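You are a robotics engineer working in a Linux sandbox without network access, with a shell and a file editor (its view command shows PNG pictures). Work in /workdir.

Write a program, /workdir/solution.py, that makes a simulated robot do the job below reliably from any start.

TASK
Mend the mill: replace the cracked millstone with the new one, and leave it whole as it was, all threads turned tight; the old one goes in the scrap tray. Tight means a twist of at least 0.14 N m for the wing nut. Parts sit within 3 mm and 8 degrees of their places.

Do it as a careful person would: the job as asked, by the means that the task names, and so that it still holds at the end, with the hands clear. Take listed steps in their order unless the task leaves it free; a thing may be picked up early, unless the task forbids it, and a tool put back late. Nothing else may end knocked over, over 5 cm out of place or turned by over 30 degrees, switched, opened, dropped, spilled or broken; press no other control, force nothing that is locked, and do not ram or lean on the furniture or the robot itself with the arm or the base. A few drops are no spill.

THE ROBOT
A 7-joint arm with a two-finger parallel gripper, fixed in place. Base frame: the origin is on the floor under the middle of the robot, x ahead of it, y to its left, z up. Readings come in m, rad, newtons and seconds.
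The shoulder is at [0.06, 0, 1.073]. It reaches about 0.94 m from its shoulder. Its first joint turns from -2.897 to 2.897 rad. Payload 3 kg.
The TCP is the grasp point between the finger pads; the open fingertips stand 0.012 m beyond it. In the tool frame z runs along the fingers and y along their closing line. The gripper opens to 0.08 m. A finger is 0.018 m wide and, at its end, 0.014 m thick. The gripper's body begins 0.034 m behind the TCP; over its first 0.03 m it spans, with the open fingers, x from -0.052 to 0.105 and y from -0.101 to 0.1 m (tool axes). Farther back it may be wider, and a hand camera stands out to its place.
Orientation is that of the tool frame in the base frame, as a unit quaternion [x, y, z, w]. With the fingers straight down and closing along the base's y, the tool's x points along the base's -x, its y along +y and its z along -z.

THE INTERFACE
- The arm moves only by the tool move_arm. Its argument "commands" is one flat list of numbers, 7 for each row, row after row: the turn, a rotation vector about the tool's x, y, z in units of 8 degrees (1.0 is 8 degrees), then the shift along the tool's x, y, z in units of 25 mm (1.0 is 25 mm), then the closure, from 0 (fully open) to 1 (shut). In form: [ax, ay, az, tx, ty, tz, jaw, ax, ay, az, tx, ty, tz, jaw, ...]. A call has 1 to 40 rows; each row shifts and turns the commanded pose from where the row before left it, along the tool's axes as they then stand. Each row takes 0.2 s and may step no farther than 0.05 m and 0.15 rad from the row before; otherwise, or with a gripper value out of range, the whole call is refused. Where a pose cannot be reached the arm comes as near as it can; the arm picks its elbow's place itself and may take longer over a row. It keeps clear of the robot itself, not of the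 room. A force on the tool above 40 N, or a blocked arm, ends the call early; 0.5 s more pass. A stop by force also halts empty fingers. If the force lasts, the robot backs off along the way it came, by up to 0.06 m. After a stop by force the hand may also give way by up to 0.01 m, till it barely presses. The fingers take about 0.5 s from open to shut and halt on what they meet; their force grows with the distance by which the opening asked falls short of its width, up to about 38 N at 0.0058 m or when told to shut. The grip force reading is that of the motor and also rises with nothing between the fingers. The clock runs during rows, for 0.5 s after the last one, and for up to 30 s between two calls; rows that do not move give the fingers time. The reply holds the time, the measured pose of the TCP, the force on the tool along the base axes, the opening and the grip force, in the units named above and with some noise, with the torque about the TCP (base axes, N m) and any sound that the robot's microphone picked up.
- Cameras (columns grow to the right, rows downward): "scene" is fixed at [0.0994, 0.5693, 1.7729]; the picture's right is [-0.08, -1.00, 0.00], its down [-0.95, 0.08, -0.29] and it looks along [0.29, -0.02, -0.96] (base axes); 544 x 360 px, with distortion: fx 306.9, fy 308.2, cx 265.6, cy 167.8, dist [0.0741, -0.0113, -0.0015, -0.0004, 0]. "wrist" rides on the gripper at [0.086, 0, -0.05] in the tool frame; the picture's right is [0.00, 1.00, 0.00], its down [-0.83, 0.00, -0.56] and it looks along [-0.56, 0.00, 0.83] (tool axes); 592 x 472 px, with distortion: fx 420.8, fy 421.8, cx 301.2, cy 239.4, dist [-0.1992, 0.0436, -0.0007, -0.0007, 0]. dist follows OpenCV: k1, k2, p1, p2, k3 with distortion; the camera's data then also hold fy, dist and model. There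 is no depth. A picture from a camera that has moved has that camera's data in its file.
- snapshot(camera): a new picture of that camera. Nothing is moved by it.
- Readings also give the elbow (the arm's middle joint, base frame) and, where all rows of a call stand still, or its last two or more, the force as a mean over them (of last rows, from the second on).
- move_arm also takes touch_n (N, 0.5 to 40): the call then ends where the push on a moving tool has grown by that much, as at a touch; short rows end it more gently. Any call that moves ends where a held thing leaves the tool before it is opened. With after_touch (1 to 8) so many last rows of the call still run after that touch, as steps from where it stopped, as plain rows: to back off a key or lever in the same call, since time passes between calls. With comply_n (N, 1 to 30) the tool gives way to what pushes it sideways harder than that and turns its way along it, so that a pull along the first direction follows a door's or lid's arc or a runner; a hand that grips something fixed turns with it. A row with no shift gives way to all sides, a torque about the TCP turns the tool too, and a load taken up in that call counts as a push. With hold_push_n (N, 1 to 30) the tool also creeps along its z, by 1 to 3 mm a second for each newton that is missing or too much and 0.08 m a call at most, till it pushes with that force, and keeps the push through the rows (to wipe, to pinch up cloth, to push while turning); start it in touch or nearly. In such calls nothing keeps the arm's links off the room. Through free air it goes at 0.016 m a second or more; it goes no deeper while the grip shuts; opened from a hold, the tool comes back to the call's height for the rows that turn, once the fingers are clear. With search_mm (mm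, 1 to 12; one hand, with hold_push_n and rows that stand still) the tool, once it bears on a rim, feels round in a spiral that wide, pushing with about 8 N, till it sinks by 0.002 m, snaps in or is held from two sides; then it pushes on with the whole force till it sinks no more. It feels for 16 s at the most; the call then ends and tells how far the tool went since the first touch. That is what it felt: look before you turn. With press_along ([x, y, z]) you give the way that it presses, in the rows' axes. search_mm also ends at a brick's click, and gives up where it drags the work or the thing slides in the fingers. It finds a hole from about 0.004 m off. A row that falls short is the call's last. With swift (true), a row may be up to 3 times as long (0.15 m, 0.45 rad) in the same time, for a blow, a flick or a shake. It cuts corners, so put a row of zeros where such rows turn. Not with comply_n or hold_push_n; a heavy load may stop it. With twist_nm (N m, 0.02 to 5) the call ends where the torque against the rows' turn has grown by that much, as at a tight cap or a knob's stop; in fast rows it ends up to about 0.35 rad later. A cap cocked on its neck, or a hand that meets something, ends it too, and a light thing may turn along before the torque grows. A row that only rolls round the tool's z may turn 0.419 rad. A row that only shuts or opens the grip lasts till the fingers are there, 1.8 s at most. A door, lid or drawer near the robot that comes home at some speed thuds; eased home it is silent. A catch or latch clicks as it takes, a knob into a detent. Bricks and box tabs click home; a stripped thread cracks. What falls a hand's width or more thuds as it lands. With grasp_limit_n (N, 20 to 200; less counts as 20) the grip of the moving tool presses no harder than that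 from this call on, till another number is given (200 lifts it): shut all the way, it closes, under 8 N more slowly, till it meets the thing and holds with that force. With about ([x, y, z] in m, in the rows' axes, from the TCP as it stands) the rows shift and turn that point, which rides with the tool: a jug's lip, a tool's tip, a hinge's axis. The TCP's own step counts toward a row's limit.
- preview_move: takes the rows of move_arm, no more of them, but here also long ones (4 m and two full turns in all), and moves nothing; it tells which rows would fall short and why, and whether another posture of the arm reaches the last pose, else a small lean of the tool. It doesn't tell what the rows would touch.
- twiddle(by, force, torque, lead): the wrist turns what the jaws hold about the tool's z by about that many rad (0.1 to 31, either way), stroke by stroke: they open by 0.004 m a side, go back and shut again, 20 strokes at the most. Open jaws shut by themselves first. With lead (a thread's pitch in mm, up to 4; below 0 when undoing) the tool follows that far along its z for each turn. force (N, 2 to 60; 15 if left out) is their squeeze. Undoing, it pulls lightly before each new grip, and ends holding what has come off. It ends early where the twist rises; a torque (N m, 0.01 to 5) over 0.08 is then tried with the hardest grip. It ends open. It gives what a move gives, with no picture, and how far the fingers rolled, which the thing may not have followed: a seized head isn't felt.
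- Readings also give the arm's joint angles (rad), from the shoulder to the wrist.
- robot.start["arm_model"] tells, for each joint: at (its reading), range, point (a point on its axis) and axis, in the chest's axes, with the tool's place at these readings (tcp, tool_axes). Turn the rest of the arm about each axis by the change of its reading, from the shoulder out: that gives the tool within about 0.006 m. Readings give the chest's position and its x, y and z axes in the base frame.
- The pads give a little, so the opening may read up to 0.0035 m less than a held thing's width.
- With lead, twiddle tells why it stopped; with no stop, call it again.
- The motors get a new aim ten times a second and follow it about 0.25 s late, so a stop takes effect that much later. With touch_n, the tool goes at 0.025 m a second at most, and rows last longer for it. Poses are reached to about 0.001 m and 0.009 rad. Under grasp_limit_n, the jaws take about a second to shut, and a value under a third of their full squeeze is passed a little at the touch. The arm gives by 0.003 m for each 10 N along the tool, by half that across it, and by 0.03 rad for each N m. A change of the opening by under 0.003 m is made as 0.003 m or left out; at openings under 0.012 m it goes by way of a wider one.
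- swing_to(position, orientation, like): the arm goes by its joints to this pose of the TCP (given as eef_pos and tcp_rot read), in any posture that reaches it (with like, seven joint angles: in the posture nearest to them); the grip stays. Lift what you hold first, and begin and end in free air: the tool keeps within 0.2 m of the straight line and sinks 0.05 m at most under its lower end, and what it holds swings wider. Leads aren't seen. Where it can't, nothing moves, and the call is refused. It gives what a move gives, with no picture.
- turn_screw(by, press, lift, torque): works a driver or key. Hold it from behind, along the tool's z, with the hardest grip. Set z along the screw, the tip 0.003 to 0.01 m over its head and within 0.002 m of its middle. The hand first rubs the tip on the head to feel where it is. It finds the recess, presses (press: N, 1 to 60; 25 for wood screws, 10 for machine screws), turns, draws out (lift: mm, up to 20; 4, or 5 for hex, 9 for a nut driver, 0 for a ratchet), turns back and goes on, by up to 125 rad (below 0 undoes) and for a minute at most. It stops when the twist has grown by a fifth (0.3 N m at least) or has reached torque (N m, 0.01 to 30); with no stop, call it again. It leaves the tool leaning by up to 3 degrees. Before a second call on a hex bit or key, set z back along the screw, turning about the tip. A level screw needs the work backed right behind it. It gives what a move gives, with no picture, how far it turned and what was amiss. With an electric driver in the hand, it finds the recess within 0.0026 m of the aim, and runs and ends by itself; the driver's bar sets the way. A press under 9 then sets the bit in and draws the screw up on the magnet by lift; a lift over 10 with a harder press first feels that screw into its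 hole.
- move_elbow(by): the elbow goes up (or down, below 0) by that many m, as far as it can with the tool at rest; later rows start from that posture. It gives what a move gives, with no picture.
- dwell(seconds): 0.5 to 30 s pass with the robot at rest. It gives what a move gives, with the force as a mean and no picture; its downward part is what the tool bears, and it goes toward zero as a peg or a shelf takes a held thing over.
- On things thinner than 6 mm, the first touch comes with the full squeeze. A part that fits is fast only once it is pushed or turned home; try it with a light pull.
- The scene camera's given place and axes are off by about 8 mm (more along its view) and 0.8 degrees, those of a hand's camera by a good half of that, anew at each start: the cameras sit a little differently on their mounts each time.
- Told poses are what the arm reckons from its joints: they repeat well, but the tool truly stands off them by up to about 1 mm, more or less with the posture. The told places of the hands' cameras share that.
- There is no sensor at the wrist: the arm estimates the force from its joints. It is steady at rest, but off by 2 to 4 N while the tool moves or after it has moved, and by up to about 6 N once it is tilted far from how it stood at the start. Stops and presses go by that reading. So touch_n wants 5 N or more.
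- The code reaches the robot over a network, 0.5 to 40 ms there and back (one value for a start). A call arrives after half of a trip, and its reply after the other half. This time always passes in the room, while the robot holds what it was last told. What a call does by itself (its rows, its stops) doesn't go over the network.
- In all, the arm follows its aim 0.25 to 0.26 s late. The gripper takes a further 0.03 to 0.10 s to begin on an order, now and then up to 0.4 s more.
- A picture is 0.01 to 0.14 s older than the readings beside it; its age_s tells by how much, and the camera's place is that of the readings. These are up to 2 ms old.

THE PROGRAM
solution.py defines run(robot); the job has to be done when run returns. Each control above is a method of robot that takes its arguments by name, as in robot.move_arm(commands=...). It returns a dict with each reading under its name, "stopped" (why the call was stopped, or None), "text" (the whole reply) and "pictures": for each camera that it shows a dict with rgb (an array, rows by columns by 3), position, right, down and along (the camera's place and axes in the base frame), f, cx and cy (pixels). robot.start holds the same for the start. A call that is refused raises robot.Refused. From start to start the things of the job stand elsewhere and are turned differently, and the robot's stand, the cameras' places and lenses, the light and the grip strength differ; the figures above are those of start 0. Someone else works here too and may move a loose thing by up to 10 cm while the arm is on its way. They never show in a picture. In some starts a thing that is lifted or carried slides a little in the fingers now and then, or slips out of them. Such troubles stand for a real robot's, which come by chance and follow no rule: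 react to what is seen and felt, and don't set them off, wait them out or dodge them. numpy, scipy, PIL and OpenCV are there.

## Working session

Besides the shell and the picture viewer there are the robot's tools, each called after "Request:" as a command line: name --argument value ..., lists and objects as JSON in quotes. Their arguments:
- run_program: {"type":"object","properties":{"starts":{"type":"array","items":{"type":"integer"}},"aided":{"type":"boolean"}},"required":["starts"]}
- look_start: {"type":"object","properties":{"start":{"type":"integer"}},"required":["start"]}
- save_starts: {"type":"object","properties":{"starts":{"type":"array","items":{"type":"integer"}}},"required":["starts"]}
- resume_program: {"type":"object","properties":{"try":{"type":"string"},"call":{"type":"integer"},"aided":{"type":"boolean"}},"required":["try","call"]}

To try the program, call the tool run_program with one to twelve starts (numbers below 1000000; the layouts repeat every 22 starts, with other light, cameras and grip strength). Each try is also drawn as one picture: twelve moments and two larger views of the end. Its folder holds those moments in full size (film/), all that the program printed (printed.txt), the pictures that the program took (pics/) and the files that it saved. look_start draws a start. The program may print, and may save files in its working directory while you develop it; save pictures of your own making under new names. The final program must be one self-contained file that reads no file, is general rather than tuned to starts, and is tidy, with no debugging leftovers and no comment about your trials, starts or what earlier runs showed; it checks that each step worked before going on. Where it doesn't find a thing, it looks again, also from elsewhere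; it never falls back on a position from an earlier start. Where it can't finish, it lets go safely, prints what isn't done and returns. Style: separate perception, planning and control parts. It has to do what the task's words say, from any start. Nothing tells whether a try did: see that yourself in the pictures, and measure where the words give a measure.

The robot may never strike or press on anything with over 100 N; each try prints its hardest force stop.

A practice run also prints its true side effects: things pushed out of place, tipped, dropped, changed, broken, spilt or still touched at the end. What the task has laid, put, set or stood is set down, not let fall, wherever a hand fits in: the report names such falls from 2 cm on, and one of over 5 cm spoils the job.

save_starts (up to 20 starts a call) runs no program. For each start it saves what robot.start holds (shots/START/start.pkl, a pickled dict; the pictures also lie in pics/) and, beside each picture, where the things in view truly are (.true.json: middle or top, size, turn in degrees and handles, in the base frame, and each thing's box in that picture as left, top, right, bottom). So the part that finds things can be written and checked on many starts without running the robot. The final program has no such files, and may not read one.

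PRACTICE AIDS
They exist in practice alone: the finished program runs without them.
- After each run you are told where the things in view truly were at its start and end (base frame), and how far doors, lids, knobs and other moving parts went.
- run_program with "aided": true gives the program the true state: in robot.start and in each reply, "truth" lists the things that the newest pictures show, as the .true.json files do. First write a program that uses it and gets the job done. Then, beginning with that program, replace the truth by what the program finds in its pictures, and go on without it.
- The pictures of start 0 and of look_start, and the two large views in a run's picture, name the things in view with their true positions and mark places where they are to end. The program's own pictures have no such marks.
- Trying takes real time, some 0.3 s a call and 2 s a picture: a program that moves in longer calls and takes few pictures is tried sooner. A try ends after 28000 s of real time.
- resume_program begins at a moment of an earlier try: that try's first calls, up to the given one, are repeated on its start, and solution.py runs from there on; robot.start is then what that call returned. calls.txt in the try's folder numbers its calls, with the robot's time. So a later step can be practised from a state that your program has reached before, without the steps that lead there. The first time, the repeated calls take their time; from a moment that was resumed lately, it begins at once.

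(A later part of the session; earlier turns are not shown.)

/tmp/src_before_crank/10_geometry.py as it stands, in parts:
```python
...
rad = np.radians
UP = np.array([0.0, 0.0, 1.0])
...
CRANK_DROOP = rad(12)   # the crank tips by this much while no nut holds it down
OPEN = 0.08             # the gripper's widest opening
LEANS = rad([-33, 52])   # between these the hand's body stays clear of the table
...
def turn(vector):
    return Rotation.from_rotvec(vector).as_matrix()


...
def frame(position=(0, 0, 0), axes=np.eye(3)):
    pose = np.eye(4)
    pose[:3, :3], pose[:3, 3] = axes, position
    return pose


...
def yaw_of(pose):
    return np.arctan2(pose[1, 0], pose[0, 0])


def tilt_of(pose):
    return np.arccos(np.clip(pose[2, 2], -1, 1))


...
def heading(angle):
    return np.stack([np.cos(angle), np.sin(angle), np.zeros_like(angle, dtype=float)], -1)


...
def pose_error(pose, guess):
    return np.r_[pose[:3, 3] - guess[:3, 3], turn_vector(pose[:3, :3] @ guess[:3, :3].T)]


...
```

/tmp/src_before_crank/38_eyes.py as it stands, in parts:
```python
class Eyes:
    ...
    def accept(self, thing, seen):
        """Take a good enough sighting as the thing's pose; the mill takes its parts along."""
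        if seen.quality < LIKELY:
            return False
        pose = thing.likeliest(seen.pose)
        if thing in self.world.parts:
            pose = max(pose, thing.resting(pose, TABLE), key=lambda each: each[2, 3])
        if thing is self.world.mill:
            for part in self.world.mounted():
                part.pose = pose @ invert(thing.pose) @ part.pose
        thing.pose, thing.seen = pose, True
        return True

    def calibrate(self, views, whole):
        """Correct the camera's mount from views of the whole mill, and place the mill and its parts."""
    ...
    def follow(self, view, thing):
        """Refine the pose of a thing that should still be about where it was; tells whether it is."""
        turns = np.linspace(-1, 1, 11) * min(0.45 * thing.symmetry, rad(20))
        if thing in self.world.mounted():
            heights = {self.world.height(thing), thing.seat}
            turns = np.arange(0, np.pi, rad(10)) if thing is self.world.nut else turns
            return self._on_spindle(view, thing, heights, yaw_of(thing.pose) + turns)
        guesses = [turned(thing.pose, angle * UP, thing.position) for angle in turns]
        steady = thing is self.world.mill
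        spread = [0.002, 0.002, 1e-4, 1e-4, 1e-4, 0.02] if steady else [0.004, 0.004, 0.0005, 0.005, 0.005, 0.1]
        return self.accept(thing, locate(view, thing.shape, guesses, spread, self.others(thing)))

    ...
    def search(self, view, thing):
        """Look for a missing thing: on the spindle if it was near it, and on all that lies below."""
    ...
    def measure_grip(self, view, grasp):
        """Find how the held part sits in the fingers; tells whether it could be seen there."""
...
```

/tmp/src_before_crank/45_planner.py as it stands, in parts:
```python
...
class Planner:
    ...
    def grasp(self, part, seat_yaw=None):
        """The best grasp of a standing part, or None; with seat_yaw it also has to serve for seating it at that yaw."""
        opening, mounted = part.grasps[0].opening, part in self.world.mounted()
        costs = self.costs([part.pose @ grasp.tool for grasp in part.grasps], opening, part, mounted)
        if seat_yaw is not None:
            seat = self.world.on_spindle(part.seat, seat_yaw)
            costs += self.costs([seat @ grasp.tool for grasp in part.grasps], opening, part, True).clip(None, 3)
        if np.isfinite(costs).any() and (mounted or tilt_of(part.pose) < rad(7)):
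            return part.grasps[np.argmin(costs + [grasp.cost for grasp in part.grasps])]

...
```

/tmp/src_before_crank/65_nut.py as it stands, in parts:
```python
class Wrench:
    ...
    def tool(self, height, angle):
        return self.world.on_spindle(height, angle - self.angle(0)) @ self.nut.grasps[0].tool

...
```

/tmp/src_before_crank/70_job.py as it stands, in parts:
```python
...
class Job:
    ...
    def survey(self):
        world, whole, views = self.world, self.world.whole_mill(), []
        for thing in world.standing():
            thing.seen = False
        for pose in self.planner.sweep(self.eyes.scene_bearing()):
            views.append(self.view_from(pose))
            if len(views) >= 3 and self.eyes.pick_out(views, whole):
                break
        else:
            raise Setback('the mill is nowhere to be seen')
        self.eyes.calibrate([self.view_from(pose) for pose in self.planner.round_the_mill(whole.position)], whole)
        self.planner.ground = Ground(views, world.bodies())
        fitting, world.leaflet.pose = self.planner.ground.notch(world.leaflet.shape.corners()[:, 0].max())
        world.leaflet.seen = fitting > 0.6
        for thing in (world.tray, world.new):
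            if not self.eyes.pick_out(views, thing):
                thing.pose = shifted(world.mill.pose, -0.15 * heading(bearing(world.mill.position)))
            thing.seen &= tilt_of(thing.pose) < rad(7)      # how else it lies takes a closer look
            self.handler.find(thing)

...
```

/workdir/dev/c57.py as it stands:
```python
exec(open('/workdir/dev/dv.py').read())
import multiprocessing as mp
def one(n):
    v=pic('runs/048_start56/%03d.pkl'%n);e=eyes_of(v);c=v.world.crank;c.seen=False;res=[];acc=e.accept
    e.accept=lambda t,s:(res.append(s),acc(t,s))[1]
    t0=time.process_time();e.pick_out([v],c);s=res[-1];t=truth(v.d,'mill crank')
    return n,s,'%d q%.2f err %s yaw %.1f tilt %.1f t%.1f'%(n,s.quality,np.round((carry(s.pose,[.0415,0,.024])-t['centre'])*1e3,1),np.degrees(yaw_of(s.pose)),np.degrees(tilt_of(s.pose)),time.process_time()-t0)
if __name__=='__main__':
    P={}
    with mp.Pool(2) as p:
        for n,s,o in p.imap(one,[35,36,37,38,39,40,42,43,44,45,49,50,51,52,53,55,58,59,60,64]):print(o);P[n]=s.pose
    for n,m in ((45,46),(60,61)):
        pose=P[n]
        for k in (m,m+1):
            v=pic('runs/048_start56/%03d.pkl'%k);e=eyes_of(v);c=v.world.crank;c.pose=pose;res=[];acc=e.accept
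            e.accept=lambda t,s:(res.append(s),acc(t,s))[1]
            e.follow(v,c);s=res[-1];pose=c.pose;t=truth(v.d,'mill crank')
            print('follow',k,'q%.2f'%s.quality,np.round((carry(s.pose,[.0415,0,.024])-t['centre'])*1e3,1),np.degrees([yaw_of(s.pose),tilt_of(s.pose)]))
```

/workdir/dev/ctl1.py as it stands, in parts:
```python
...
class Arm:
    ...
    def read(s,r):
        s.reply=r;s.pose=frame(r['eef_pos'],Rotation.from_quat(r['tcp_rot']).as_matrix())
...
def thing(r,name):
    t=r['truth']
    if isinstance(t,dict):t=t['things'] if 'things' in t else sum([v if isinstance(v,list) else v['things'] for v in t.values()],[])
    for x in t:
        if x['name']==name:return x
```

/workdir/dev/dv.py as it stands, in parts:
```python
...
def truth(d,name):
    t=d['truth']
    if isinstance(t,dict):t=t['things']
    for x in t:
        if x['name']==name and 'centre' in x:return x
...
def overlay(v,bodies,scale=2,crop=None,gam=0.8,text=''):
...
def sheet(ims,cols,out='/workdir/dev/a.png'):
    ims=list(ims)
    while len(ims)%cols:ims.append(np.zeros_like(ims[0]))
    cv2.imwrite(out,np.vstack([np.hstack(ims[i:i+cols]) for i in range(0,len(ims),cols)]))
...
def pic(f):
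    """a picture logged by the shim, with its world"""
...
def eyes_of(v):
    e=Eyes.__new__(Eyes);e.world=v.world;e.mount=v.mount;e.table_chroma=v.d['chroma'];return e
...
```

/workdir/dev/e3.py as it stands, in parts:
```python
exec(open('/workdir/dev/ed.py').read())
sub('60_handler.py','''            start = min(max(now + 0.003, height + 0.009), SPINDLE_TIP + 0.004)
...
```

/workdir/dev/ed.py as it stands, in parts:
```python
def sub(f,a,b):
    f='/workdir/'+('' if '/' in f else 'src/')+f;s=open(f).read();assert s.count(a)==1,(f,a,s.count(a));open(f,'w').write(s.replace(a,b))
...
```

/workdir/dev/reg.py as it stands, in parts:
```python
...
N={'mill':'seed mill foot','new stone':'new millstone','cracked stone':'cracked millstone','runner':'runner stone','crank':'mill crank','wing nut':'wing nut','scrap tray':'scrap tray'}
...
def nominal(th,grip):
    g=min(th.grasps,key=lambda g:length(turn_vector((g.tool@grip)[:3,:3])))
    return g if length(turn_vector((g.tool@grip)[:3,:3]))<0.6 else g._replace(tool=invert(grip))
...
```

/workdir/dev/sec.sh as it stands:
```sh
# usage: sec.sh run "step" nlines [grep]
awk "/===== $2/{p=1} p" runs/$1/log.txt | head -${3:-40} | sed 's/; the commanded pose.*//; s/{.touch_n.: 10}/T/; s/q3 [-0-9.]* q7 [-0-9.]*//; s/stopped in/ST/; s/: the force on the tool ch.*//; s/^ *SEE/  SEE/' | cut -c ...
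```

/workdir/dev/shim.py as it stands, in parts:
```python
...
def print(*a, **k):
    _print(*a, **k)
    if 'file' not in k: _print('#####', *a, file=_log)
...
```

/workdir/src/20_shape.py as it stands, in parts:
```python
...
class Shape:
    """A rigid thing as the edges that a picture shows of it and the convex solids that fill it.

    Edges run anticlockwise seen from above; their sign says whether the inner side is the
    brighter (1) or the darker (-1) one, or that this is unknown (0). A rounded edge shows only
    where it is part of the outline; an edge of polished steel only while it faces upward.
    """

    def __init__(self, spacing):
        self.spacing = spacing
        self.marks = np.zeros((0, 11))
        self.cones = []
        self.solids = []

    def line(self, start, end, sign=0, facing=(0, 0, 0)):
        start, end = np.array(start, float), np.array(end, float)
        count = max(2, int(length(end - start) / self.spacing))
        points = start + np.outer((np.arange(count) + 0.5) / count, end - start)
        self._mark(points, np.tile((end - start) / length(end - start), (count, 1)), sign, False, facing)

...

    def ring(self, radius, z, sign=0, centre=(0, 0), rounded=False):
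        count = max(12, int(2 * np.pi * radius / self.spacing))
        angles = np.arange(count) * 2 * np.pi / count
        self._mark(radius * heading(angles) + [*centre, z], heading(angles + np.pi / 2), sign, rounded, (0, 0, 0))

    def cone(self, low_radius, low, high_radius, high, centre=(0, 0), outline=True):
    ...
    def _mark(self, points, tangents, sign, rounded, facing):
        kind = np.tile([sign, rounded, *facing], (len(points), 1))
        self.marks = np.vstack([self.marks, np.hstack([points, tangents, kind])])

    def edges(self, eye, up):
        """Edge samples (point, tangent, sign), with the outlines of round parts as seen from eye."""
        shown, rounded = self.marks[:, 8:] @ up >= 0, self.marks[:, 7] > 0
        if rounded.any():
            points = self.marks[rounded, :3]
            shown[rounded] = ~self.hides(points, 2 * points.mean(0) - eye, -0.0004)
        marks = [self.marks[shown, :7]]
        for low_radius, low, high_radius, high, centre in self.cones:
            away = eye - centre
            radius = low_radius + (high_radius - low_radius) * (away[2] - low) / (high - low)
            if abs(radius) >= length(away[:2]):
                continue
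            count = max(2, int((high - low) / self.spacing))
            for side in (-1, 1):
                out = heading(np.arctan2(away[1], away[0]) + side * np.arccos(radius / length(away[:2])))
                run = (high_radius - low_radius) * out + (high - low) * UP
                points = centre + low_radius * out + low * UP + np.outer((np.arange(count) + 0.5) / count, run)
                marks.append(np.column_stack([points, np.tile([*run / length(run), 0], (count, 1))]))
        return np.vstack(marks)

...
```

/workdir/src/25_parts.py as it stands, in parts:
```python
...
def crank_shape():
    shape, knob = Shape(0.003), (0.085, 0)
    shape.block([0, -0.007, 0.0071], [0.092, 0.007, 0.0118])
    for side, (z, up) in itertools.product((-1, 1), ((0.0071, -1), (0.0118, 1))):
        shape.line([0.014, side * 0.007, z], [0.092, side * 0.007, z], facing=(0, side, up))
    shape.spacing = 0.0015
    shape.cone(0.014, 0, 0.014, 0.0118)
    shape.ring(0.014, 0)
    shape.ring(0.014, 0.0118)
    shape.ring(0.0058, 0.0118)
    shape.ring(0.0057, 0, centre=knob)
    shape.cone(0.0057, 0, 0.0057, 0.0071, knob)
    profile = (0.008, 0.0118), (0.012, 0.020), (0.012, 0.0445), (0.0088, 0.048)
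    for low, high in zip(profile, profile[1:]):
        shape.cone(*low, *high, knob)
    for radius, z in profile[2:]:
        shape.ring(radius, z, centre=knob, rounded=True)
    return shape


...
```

```bash
cd /workdir; export OMP_NUM_THREADS=1; cat > dev/c61.py <<'EOF'
exec(open('/workdir/dev/dv.py').read())
def true_pose(t):
    T=frame(axes=turn(UP*rad(t['yaw']))@turn([rad(91),0,0])@turn(UP*rad(-1.5)));T[:3,3]=t['centre']-T[:3,:3]@[.0415,0,.024]
    return T
ims=[]
for n in (46,47,61,62,41,54,65,66):
    v=pic('runs/048_start56/%03d.pkl'%n);e=eyes_of(v);c=v.world.crank;t=truth(v.d,'mill crank')
    if not t:continue
    T=true_pose(t);c.pose=T;res=[];acc=e.accept
    e.accept=lambda t,s:(res.append(s),acc(t,s))[1]
    e.follow(v,c);s=res[-1]
    print(n,'q%.2f'%s.quality,pose_error(s.pose,T))
    ims.append(overlay(v,[(c.shape,s.pose)],scale=1,text='q%.2f'%s.quality))
sheet(ims,3)
EOF
python dev/c61.py; bash dev/sec.sh 048_start56 "fit the crank" 140 "SEE\|####" | cut -c1-170 | tail -50
```

```text
46 q0.79 [ 0.0003  0.0017 -0.0001 -0.0043 -0.0006 -0.0147]
47 q0.74 [-0.001  -0.0018 -0.0007  0.0062  0.0044  0.0259]
61 q0.80 [-0.0001  0.0015 -0.0001 -0.0052 -0.0005 -0.0123]
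62 q0.78 [-0.0006 -0.0028 -0.0003  0.0029  0.0047  0.0408]
41 q0.90 [-0.0001  0.0003 -0.0001 -0.004   0.0007  0.001 ]
54 q0.90 [-0.0025 -0.0015 -0.      0.0002  0.0005 -0.0025]
65 q0.81 [-0.0005  0.0001 -0.0001  0.      0.0008  0.0136]
66 q0.76 [-0.0006 -0.0001 -0.      0.0005  0.0008  0.0092]
```

View /workdir/dev/a.png

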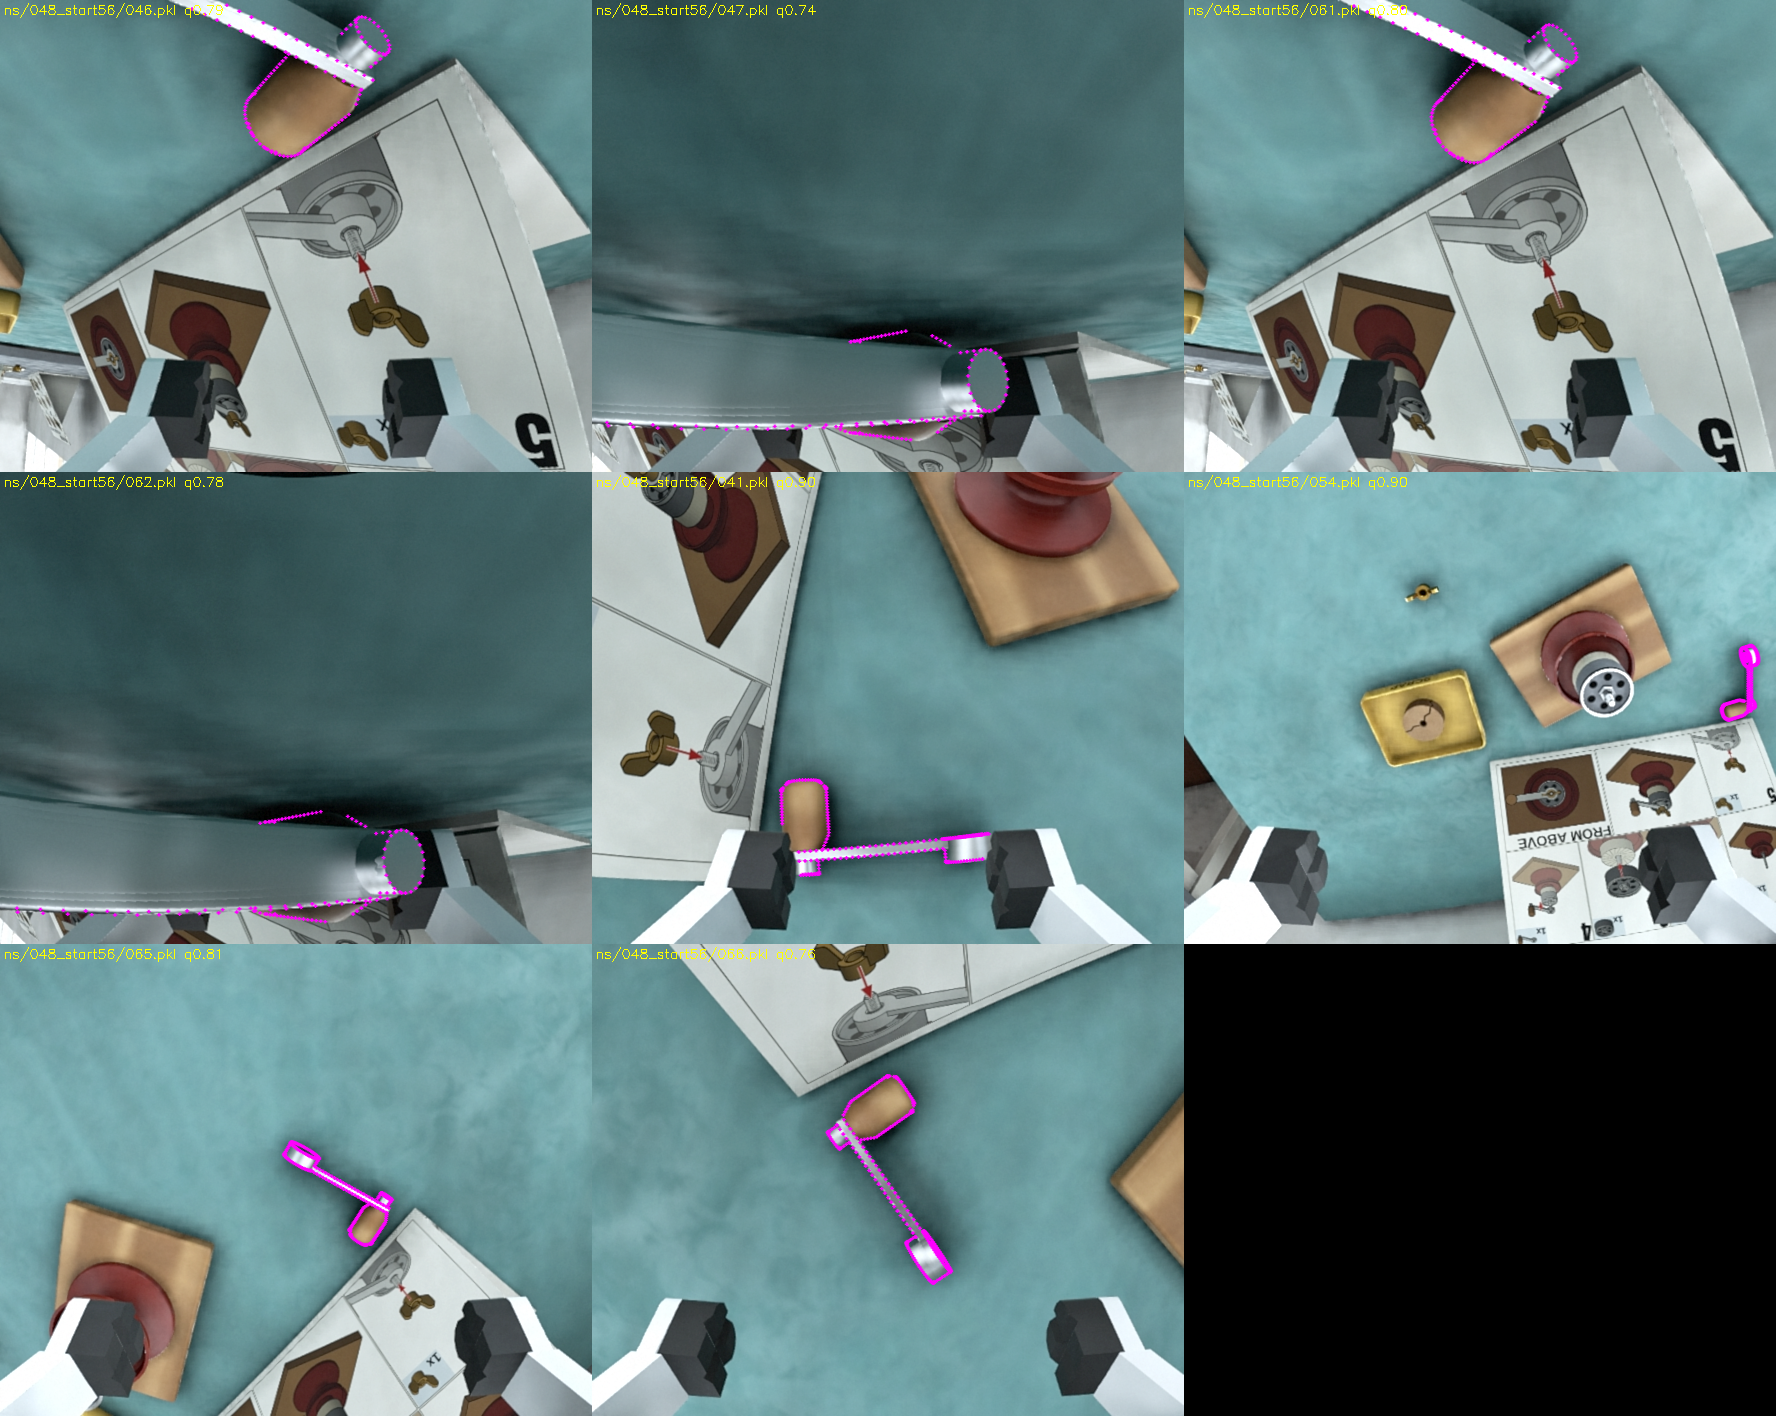

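```bash
cd /workdir; export OMP_NUM_THREADS=1; cat > /tmp/e.py <<'EOF'
exec(open('/workdir/dev/ed.py').read())
f='src/38_eyes.py'
sub(f,'''        steady = thing is self.world.mill
        spread = [0.002, 0.002, 1e-4, 1e-4, 1e-4, 0.02] if steady else [0.004, 0.004, 0.0005, 0.005, 0.005, 0.1]
''','''        if thing is self.world.mill:
            spread = [0.002, 0.002, 1e-4, 1e-4, 1e-4, 0.02]
        elif tilt_of(thing.pose) < STANDING:
            spread = [0.004, 0.004, 0.0005, 0.005, 0.005, 0.1]
        else:
            spread = [0.003, 0.003, 0.001, 0.04, 0.04, 0.05]
''')
sub('src/45_planner.py','tilt_of(part.pose) < rad(7)','tilt_of(part.pose) < STANDING')
sub('src/70_job.py','tilt_of(thing.pose) < rad(7)','tilt_of(thing.pose) < STANDING')
sub('src/10_geometry.py','OPEN = 0.08 ','STANDING = rad(7)       # a thing that is tilted less than this stands on its underside\nOPEN = 0.08 ')
sub('dev/c57.py','[35,36,37,38,39,40,42,43,44,45,49,50,51,52,53,55,58,59,60,64]','[45,60]')
EOF
python /tmp/e.py; python dev/c57.py; time python dev/reg.py crank runs/044* runs/048*
```

```text
45 q0.87 err [-0.1  1.3 -1.6] yaw 4.2 tilt 95.4 t29.9
60 q0.88 err [-0.1  1.1 -1.2] yaw 4.3 tilt 95.1 t29.5
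follow 46 q0.81 [ 0.2  0.5 -0.3] [ 4.5211 89.767 ]
follow 47 q0.76 [-2.1  0.8 -0.8] [ 5.4051 90.07  ]
follow 61 q0.83 [ 0.   0.4 -0.3] [ 4.4392 89.6117]
follow 62 q0.73 [-0.8 -0.1 -0.4] [ 5.5219 90.3002]
Still running in the background as job /tmp/bash_jobs.1000/5093286aa219 (pid 12436).
```

```bash
cat /tmp/bash_jobs.1000/5093286aa219/std*
```

```text
real	10m19.896s
user	18m58.875s
sys	1m13.200s
45 q0.87 err [-0.1  1.3 -1.6] yaw 4.2 tilt 95.4 t29.9
60 q0.88 err [-0.1  1.1 -1.2] yaw 4.3 tilt 95.1 t29.5
follow 46 q0.81 [ 0.2  0.5 -0.3] [ 4.5211 89.767 ]
follow 47 q0.76 [-2.1  0.8 -0.8] [ 5.4051 90.07  ]
follow 61 q0.83 [ 0.   0.4 -0.3] [ 4.4392 89.6117]
follow 62 q0.73 [-0.8 -0.1 -0.4] [ 5.5219 90.3002]
44_start51 041 crank follow q0.71 (was 0.59) [-6.8  5.5 -0.9] yaw -12.5 tilt 0.5 FALSE
44_start54 045 crank follow q0.20 (was 0.21) [-19.1  23.4   0.3] yaw 11.9 tilt 0.3 
48_start56 034 crank follow q0.12 (was 0.10) [  3.5 -28.8  11.2] yaw -9.2 tilt -90.9 
48_start56 041 crank follow q0.29 (was 0.36) [-1.2  6.4 40.8] yaw 13.7 tilt -10.3 
48_start56 042 crank search q0.85 (was 0.88) [-0.1  1.4 -1.3] yaw -0.8 tilt 5.5 FALSE
48_start56 047 crank follow q0.55 (was 0.46) [-5.2  3.1 -4. ] yaw -0.4 tilt 4.1 FALSE
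48_start56 048 crank search q0.87 (was 0.86) [ 0.2  1.3 -1.4] yaw -0.8 tilt 5.3 FALSE
48_start56 052 crank search q0.81 (was 0.88) [2.6 0.6 0.2] yaw -3.3 tilt 7.2 FALSE
48_start56 056 crank follow q0.28 (was 0.39) [-7.9 -2.2 41.3] yaw -1.2 tilt -9.4 
48_start56 057 crank search q0.91 (was 0.85) [-0.1  1.1 -0.5] yaw -0.8 tilt 5.8 FALSE
48_start56 062 crank follow q0.61 (was 0.47) [-8.4 -0.6 -2.3] yaw 4.3 tilt 3.8 FALSE
48_start56 068 crank follow q0.59 (was 0.44) [-5.4  2.8 -2.9] yaw 1.0 tilt 4.1 FALSE
48_start56 069 crank search q0.90 (was 0.88) [-1.1  0.8 -1.4] yaw 0.1 tilt 6.0 FALSE
48_start56 073 crank follow q0.74 (was 0.53) [-2.5  2.2  1.5] yaw 2.4 tilt 1.2 FALSE
48_start56 074 crank follow q0.56 (was 0.42) [-6.1  2.6 -4.6] yaw 2.8 tilt 6.4 FALSE
48_start56 075 crank search q0.88 (was 0.87) [-0.9  0.7 -1.3] yaw 0.4 tilt 6.2 FALSE
48_start56 079 crank search q0.79 (was 0.86) [-6.7 -0.8  1.1] yaw 0.0 tilt -0.7 FALSE
48_start56 083 crank search q0.89 (was 0.91) [-30.1   7.9  55.5] yaw 26.7 tilt -12.9 FALSE
48_start56 086 crank follow q0.62 (was 0.69) [-2.8  0.8 -2.7] yaw 0.7 tilt 5.4 FALSE
48_start56 087 crank grip q0.56 (was 0.48) [-11.6  22.7  -8.7] yaw -40.8 tilt 18.9 FALSE
48_start56 090 crank follow q0.58 (was 0.53) [-2.8  2.8  1.4] yaw 1.2 tilt 2.2 FALSE
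48_start56 092 crank search q0.86 (was 0.86) [-1.2  0.6  2.5] yaw -0.4 tilt 6.3 FALSE
48_start56 095 crank follow q0.73 (was 0.52) [ 7.3 -4.9 -1.1] yaw -8.7 tilt -0.3 FALSE
48_start56 096 crank search q0.84 (was 0.83) [-0.5  0.8 -0.3] yaw -0.0 tilt 5.0 FALSE
48_start56 100 crank grip q0.78 (was 0.81) [ 2.3  0.5 -1. ] yaw 5.0 tilt -1.1 FALSE
48_start56 102 crank search q0.86 (was 0.83) [-1.3  1.2  0.2] yaw 0.2 tilt 5.4 FALSE
48_start56 104 crank search q0.86 (was 0.86) [ 0.8  0.5 -0.9] yaw -0.1 tilt -7.7 FALSE
48_start56 107 crank follow q0.51 (was 0.54) [1.9 0.6 2.8] yaw -1.2 tilt -4.7 MISS
48_start56 108 crank grip q0.51 (was 0.66) [3.1 0.6 5.5] yaw -1.6 tilt -5.9 
48_start56 109 crank grip q0.72 (was 0.79) [-0.  -2.5  4. ] yaw -3.0 tilt -1.7 FALSE
48_start56 116 crank grip q0.73 (was 0.74) [ 0.4  1.3 -8.1] yaw -0.6 tilt 6.3 FALSE
48_start56 117 crank grip q0.69 (was 0.75) [-0.   0.3 -1.3] yaw 3.7 tilt 6.6 FALSE
48_start56 130 crank on q0.87 (was 0.89) [ 0.1 -0.5 -3.5] yaw 0.4 tilt -1.8 FALSE
48_start56 131 crank on q0.83 (was 0.84) [-0.3 -1.4 -3.8] yaw 0.1 tilt -2.1 FALSE
48_start58 038 crank search q0.88 (was 0.84) [-1.2 -0.8 -6. ] yaw -0.3 tilt -8.4 FALSE
('crank', 'follow') 58 q min 0.51 med 0.80; err med 1.2 max 3.5; t 0.4
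('crank', 'grip') 52 q min 0.66 med 0.86; err med 1.4 max 3.0; t 0.6
('crank', 'on') 70 q min 0.68 med 0.85; err med 1.5 max 3.1; t 0.8
('crank', 'search') 47 q min 0.66 med 0.82; err med 1.4 max 3.2; t 20.1
```

```bash
cd /workdir; export OMP_NUM_THREADS=1; cat > dev/c62.py <<'EOF'
exec(open('/workdir/dev/reg.py').read().split("if __name__")[0])
def show(a):
    r,n,name=a
    v=pic(f'runs/{r}/{n}.pkl');w=v.world;e=eyes_of(v);th=[t for t in (w.mill,w.tray,*w.parts) if t.name==name][0]
    res=[];acc=e.accept;before=th.pose
    def accept(t,s):
        if t is th:res.append(s)
        return acc(t,s)
    e.accept=accept
    if w.held:w.held.pose=v.tool@w.grip
    if th is w.held:e.measure_grip(v,nominal(th,w.grip))
    elif th.seen:e.follow(v,th)
    else:e.search(v,th)
    s=res[-1];x=truth(v.d,N[name]);print(a,x,'before',before[:3,3],np.degrees([yaw_of(before),tilt_of(before)]),'now',s.pose[:3,3],np.degrees([yaw_of(s.pose),tilt_of(s.pose)]))
    return overlay(v,[(th.shape,s.pose)],crop=600,text='q%.2f'%s.quality)
if __name__=='__main__':
    cs=[(x.split(':')[0],x.split(':')[1],sys.argv[1]) for x in sys.argv[2:]]
    sheet(mp.Pool(2).map(show,cs,1),3)
EOF
python dev/c62.py crank 044_start51:041 048_start56:083 048_start56:087 048_start56:095 048_start58:038 048_start56:057 048_start56:079 048_start56:108 048_start56:116
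```

```text
('048_start56', '083', 'crank') {'name': 'mill crank', 'centre': [0.729, 0.214, 0.753], 'size': [0.111, 0.029, 0.048], 'yaw': 4.0, 'tilt': 91, 'foot_top_z': [0.737, 0.77]} before [0.6799 0.2347 0.7551] [ 8.0918 95.2218] now [0.6806 0.2358 0.7664] [30.6594 78.1398]
('048_start56', '057', 'crank') {'name': 'mill crank', 'centre': [0.729, 0.214, 0.753], 'size': [0.111, 0.029, 0.048], 'yaw': 5.0, 'tilt': 91, 'foot_top_z': [0.737, 0.77]} before [0.7021 0.2339 0.7538] [23.1255 81.1331] now [0.6857 0.2358 0.7556] [ 4.2372 96.755 ]
('048_start56', '108', 'crank') {'name': 'mill crank', 'centre': [0.726, 0.219, 0.753], 'size': [0.111, 0.029, 0.048], 'yaw': 76.0, 'tilt': 91, 'foot_top_z': [0.737, 0.77]} before [0.6954 0.1847 0.7539] [74.5796 84.9682] now [0.6949 0.1862 0.7539] [74.3634 85.0832]
('048_start56', '116', 'crank') {'name': 'mill crank', 'centre': [0.471, 0.163, 0.753], 'size': [0.111, 0.029, 0.048], 'yaw': -12.0, 'tilt': 91, 'foot_top_z': [0.737, 0.77]} before [0.4352 0.1958 0.7549] [-12.6417  94.7166] now [0.436  0.1967 0.7466] [-12.6481  97.3051]
('044_start51', '041', 'crank') {'name': 'mill crank', 'centre': [0.564, -0.234, 0.764], 'size': [0.111, 0.029, 0.048], 'yaw': -115.0, 'tilt': 0, 'foot_top_z': [0.74, 0.788]} before [ 0.5827 -0.1953  0.7402] [-115.23      0.6949] now [ 0.5826 -0.1956  0.7391] [-127.463     0.4618]
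('048_start56', '087', 'crank') {'name': 'mill crank', 'centre': [0.729, 0.183, 0.756], 'size': [0.111, 0.029, 0.048], 'yaw': 38.0, 'tilt': 76, 'foot_top_z': [0.732, 0.781]} before [0.6786 0.2328 0.757 ] [ 2.7896 95.4844] now [0.6772 0.2315 0.7502] [-2.7576 94.8646]
('048_start56', '095', 'crank') {'name': 'mill crank', 'centre': [0.73, 0.179, 0.753], 'size': [0.111, 0.029, 0.048], 'yaw': 39.0, 'tilt': 91, 'foot_top_z': [0.737, 0.77]} before [0.6833 0.171  0.7543] [42.0643 91.3226] now [0.6894 0.1739 0.7527] [30.2868 90.7366]
('048_start58', '038', 'crank') {'name': 'mill crank', 'centre': [0.198, 0.598, 0.753], 'size': [0.111, 0.029, 0.048], 'yaw': -9.0, 'tilt': 91, 'foot_top_z': [0.737, 0.77]} before [0.1796 0.6493 0.8322] [-14.5304   0.1372] now [0.1597 0.6274 0.7502] [-9.323  82.5845]
('048_start56', '079', 'crank') {'name': 'mill crank', 'centre': [0.729, 0.214, 0.753], 'size': [0.111, 0.029, 0.048], 'yaw': 4.0, 'tilt': 91, 'foot_top_z': [0.737, 0.77]} before [0.6799 0.2347 0.7551] [ 8.0918 95.2218] now [0.6792 0.2343 0.7534] [ 4.0302 90.2948]
```

View /workdir/dev/a.png

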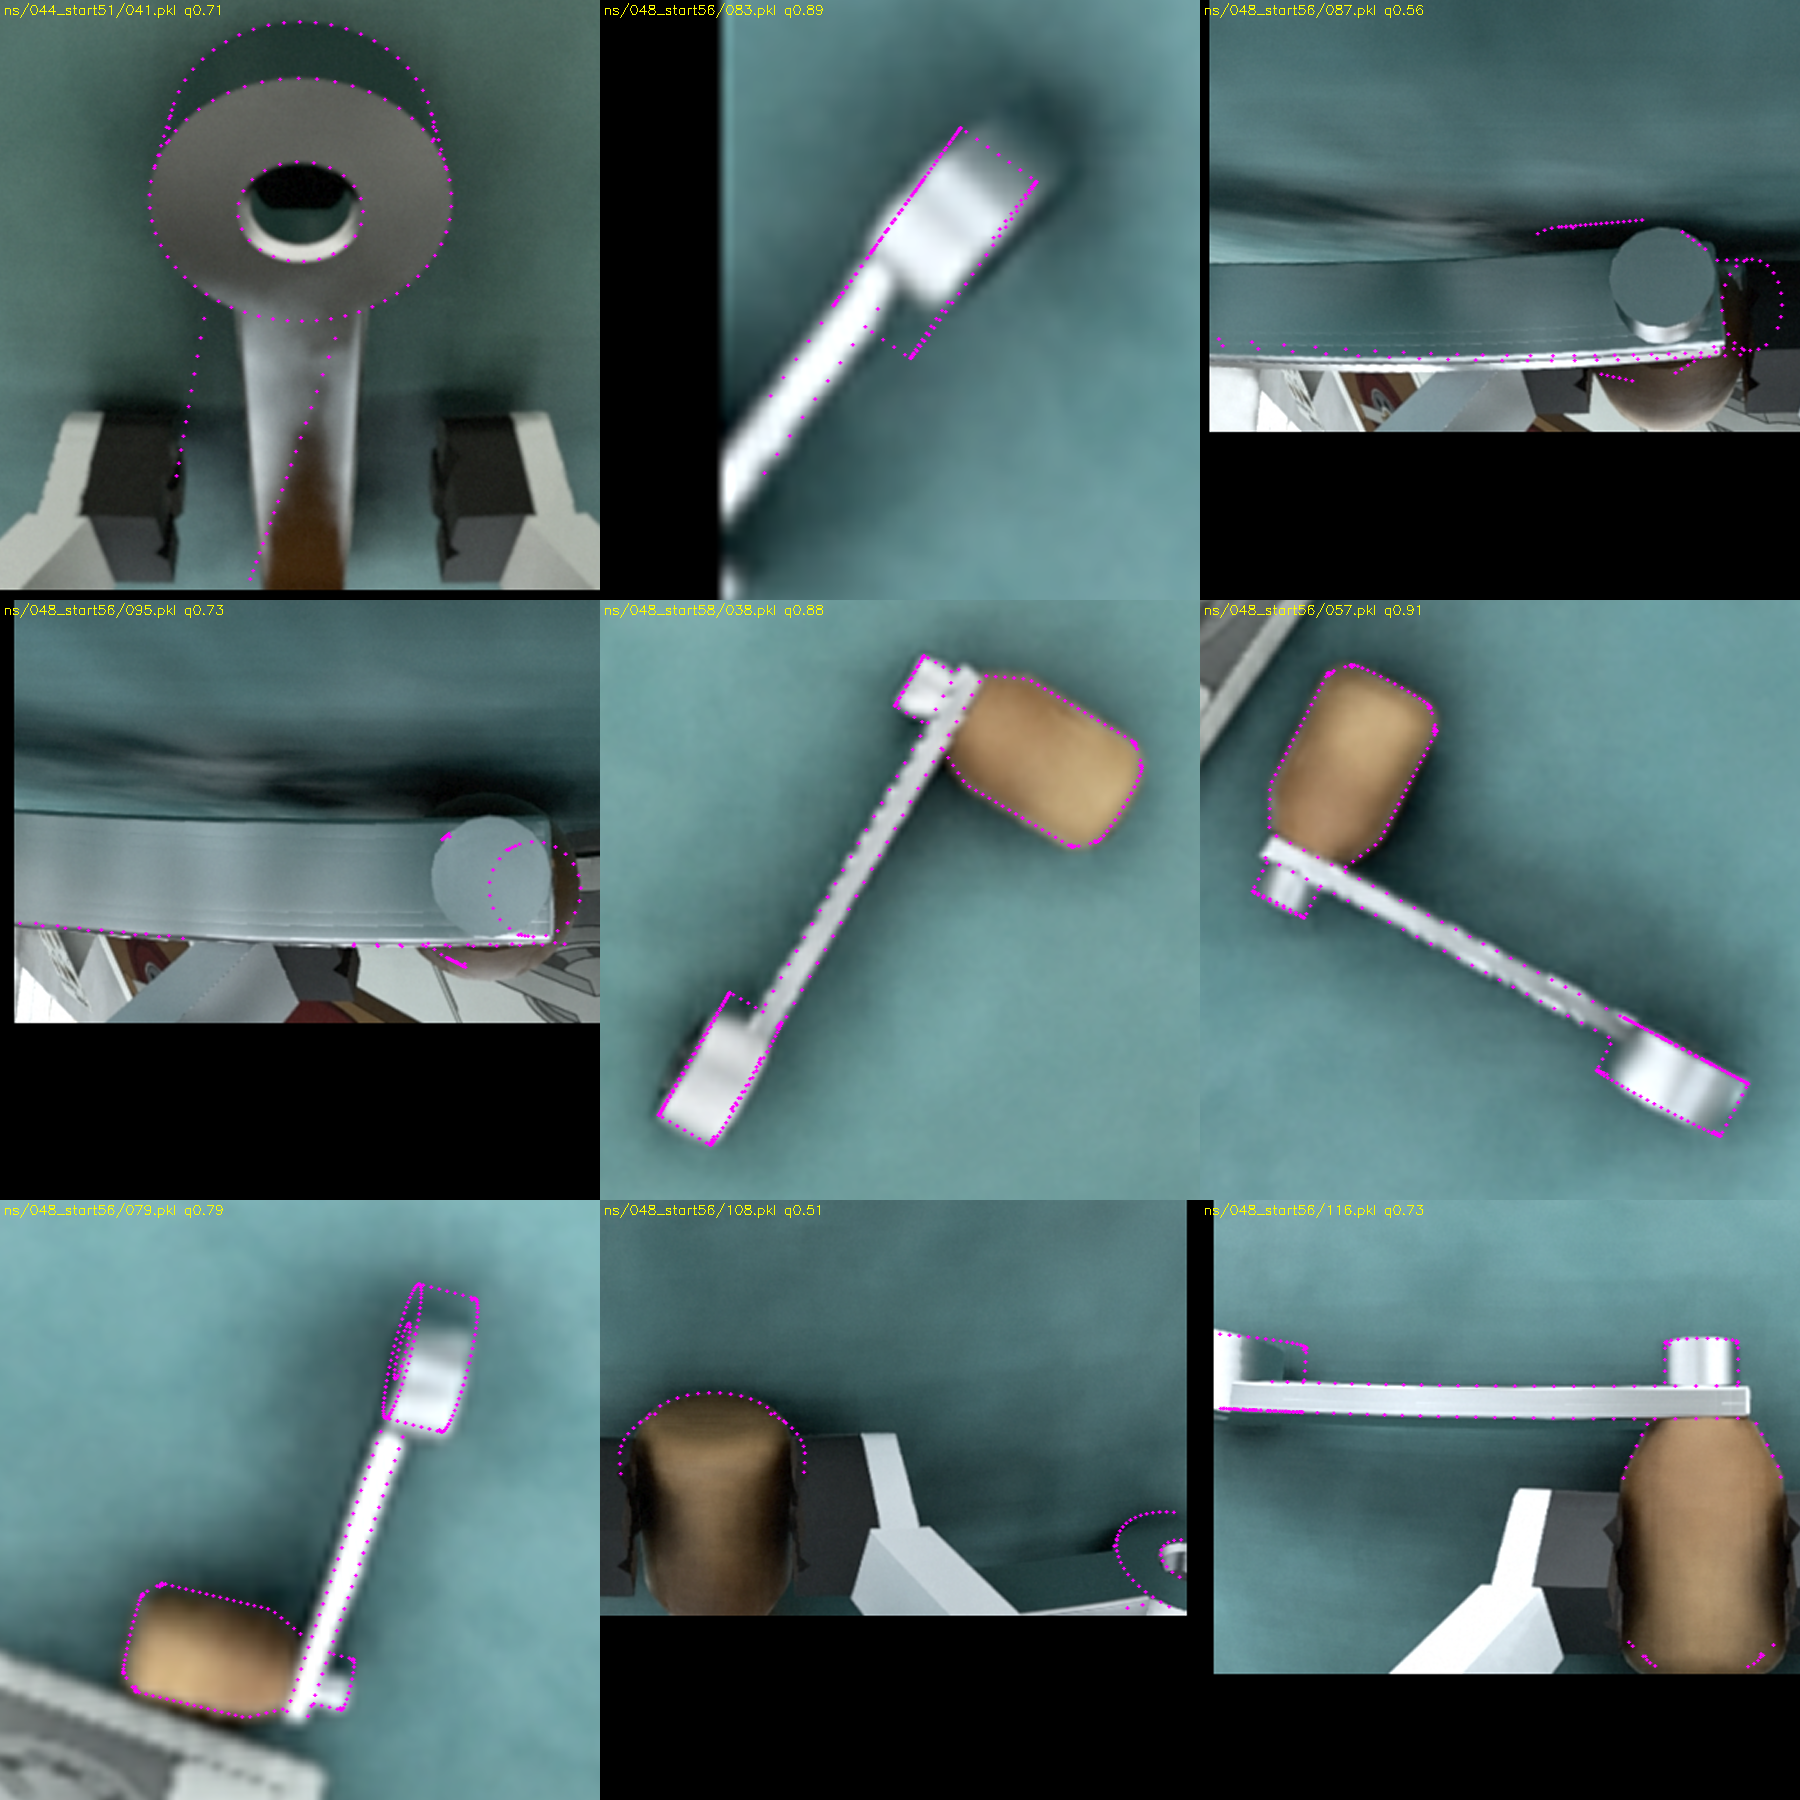

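```bash
cd /workdir; export OMP_NUM_THREADS=1; cat > /tmp/e.py <<'EOF'
exec(open('/workdir/dev/ed.py').read())
f='src/20_shape.py'
sub(f,'''an edge of polished steel only while it faces upward.''','''an edge of polished steel not while it faces the table.''')
sub(f,'''(count, 1)), sign, False, facing)''','''(count, 1)), sign, False, np.tile(facing, (count, 1)))''')
sub(f,'''    def ring(self, radius, z, sign=0, centre=(0, 0), rounded=False):
        count = max(12, int(2 * np.pi * radius / self.spacing))
        angles = np.arange(count) * 2 * np.pi / count
        self._mark(radius * heading(angles) + [*centre, z], heading(angles + np.pi / 2), sign, rounded, (0, 0, 0))
''','''    def ring(self, radius, z, sign=0, centre=(0, 0), rounded=False, polished=False):
        count = max(12, int(2 * np.pi * radius / self.spacing))
        outward = heading(np.arange(count) * 2 * np.pi / count)
        self._mark(radius * outward + [*centre, z], np.cross(UP, outward), sign, rounded, polished * outward)
''')
sub(f,'''        kind = np.tile([sign, rounded, *facing], (len(points), 1))
        self.marks = np.vstack([self.marks, np.hstack([points, tangents, kind])])
''','''        kinds = np.tile([sign, rounded], (len(points), 1))
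        self.marks = np.vstack([self.marks, np.hstack([points, tangents, kinds, facing])])
''')
sub(f,'self.marks[:, 8:] @ up >= 0','self.marks[:, 8:] @ up > -0.4')
f='src/25_parts.py'
sub(f,'''Shape(0.003), (0.085, 0)''','''Shape(0.0015), (0.085, 0)''')
sub(f,'''    shape.spacing = 0.0015
''','')
sub(f,'''    shape.ring(0.014, 0)
    shape.ring(0.014, 0.0118)
    shape.ring(0.0058, 0.0118)
    shape.ring(0.0057, 0, centre=knob)
''','''    for radius, z, centre in ((0.014, 0, (0, 0)), (0.014, 0.0118, (0, 0)), (0.0058, 0.0118, (0, 0)), (0.0057, 0, knob)):
        shape.ring(radius, z, centre=centre, polished=True)
''')
EOF
python /tmp/e.py; python dev/c62.py crank 044_start51:041 048_start56:083 048_start56:087 048_start56:095 048_start58:038 048_start56:057 048_start56:079 048_start56:108 048_start56:116 | sed 's/{.*yaw/yaw/'
```

```text
('044_start51', '041', 'crank') yaw': -115.0, 'tilt': 0, 'foot_top_z': [0.74, 0.788]} before [ 0.5827 -0.1953  0.7402] [-115.23      0.6949] now [ 0.5826 -0.1956  0.7392] [-127.6844    0.4956]
('048_start56', '087', 'crank') yaw': 38.0, 'tilt': 76, 'foot_top_z': [0.732, 0.781]} before [0.6786 0.2328 0.757 ] [ 2.7896 95.4844] now [0.6803 0.2382 0.7499] [-1.3606 94.936 ]
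('048_start56', '095', 'crank') yaw': 39.0, 'tilt': 91, 'foot_top_z': [0.737, 0.77]} before [0.6833 0.171  0.7543] [42.0643 91.3226] now [0.6798 0.1677 0.7527] [24.3747 90.7701]
('048_start56', '057', 'crank') yaw': 5.0, 'tilt': 91, 'foot_top_z': [0.737, 0.77]} before [0.7021 0.2339 0.7538] [23.1255 81.1331] now [0.6853 0.2348 0.7529] [ 4.4965 90.413 ]
('048_start56', '108', 'crank') yaw': 76.0, 'tilt': 91, 'foot_top_z': [0.737, 0.77]} before [0.6954 0.1847 0.7539] [74.5796 84.9682] now [0.6947 0.1859 0.7524] [75.5548 84.4386]
('048_start56', '116', 'crank') yaw': -12.0, 'tilt': 91, 'foot_top_z': [0.737, 0.77]} before [0.4352 0.1958 0.7549] [-12.6417  94.7166] now [0.436  0.1967 0.7461] [-12.672   96.5635]
('048_start56', '083', 'crank') yaw': 4.0, 'tilt': 91, 'foot_top_z': [0.737, 0.77]} before [0.6799 0.2347 0.7551] [ 8.0918 95.2218] now [0.6811 0.2356 0.7541] [ 5.1235 90.0131]
('048_start58', '038', 'crank') yaw': -9.0, 'tilt': 91, 'foot_top_z': [0.737, 0.77]} before [0.1796 0.6493 0.8322] [-14.5304   0.1372] now [0.1586 0.6296 0.7537] [-8.3753 90.128 ]
('048_start56', '079', 'crank') yaw': 4.0, 'tilt': 91, 'foot_top_z': [0.737, 0.77]} before [0.6799 0.2347 0.7551] [ 8.0918 95.2218] now [0.6841 0.2369 0.7494] [ 0.7396 99.7998]
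```

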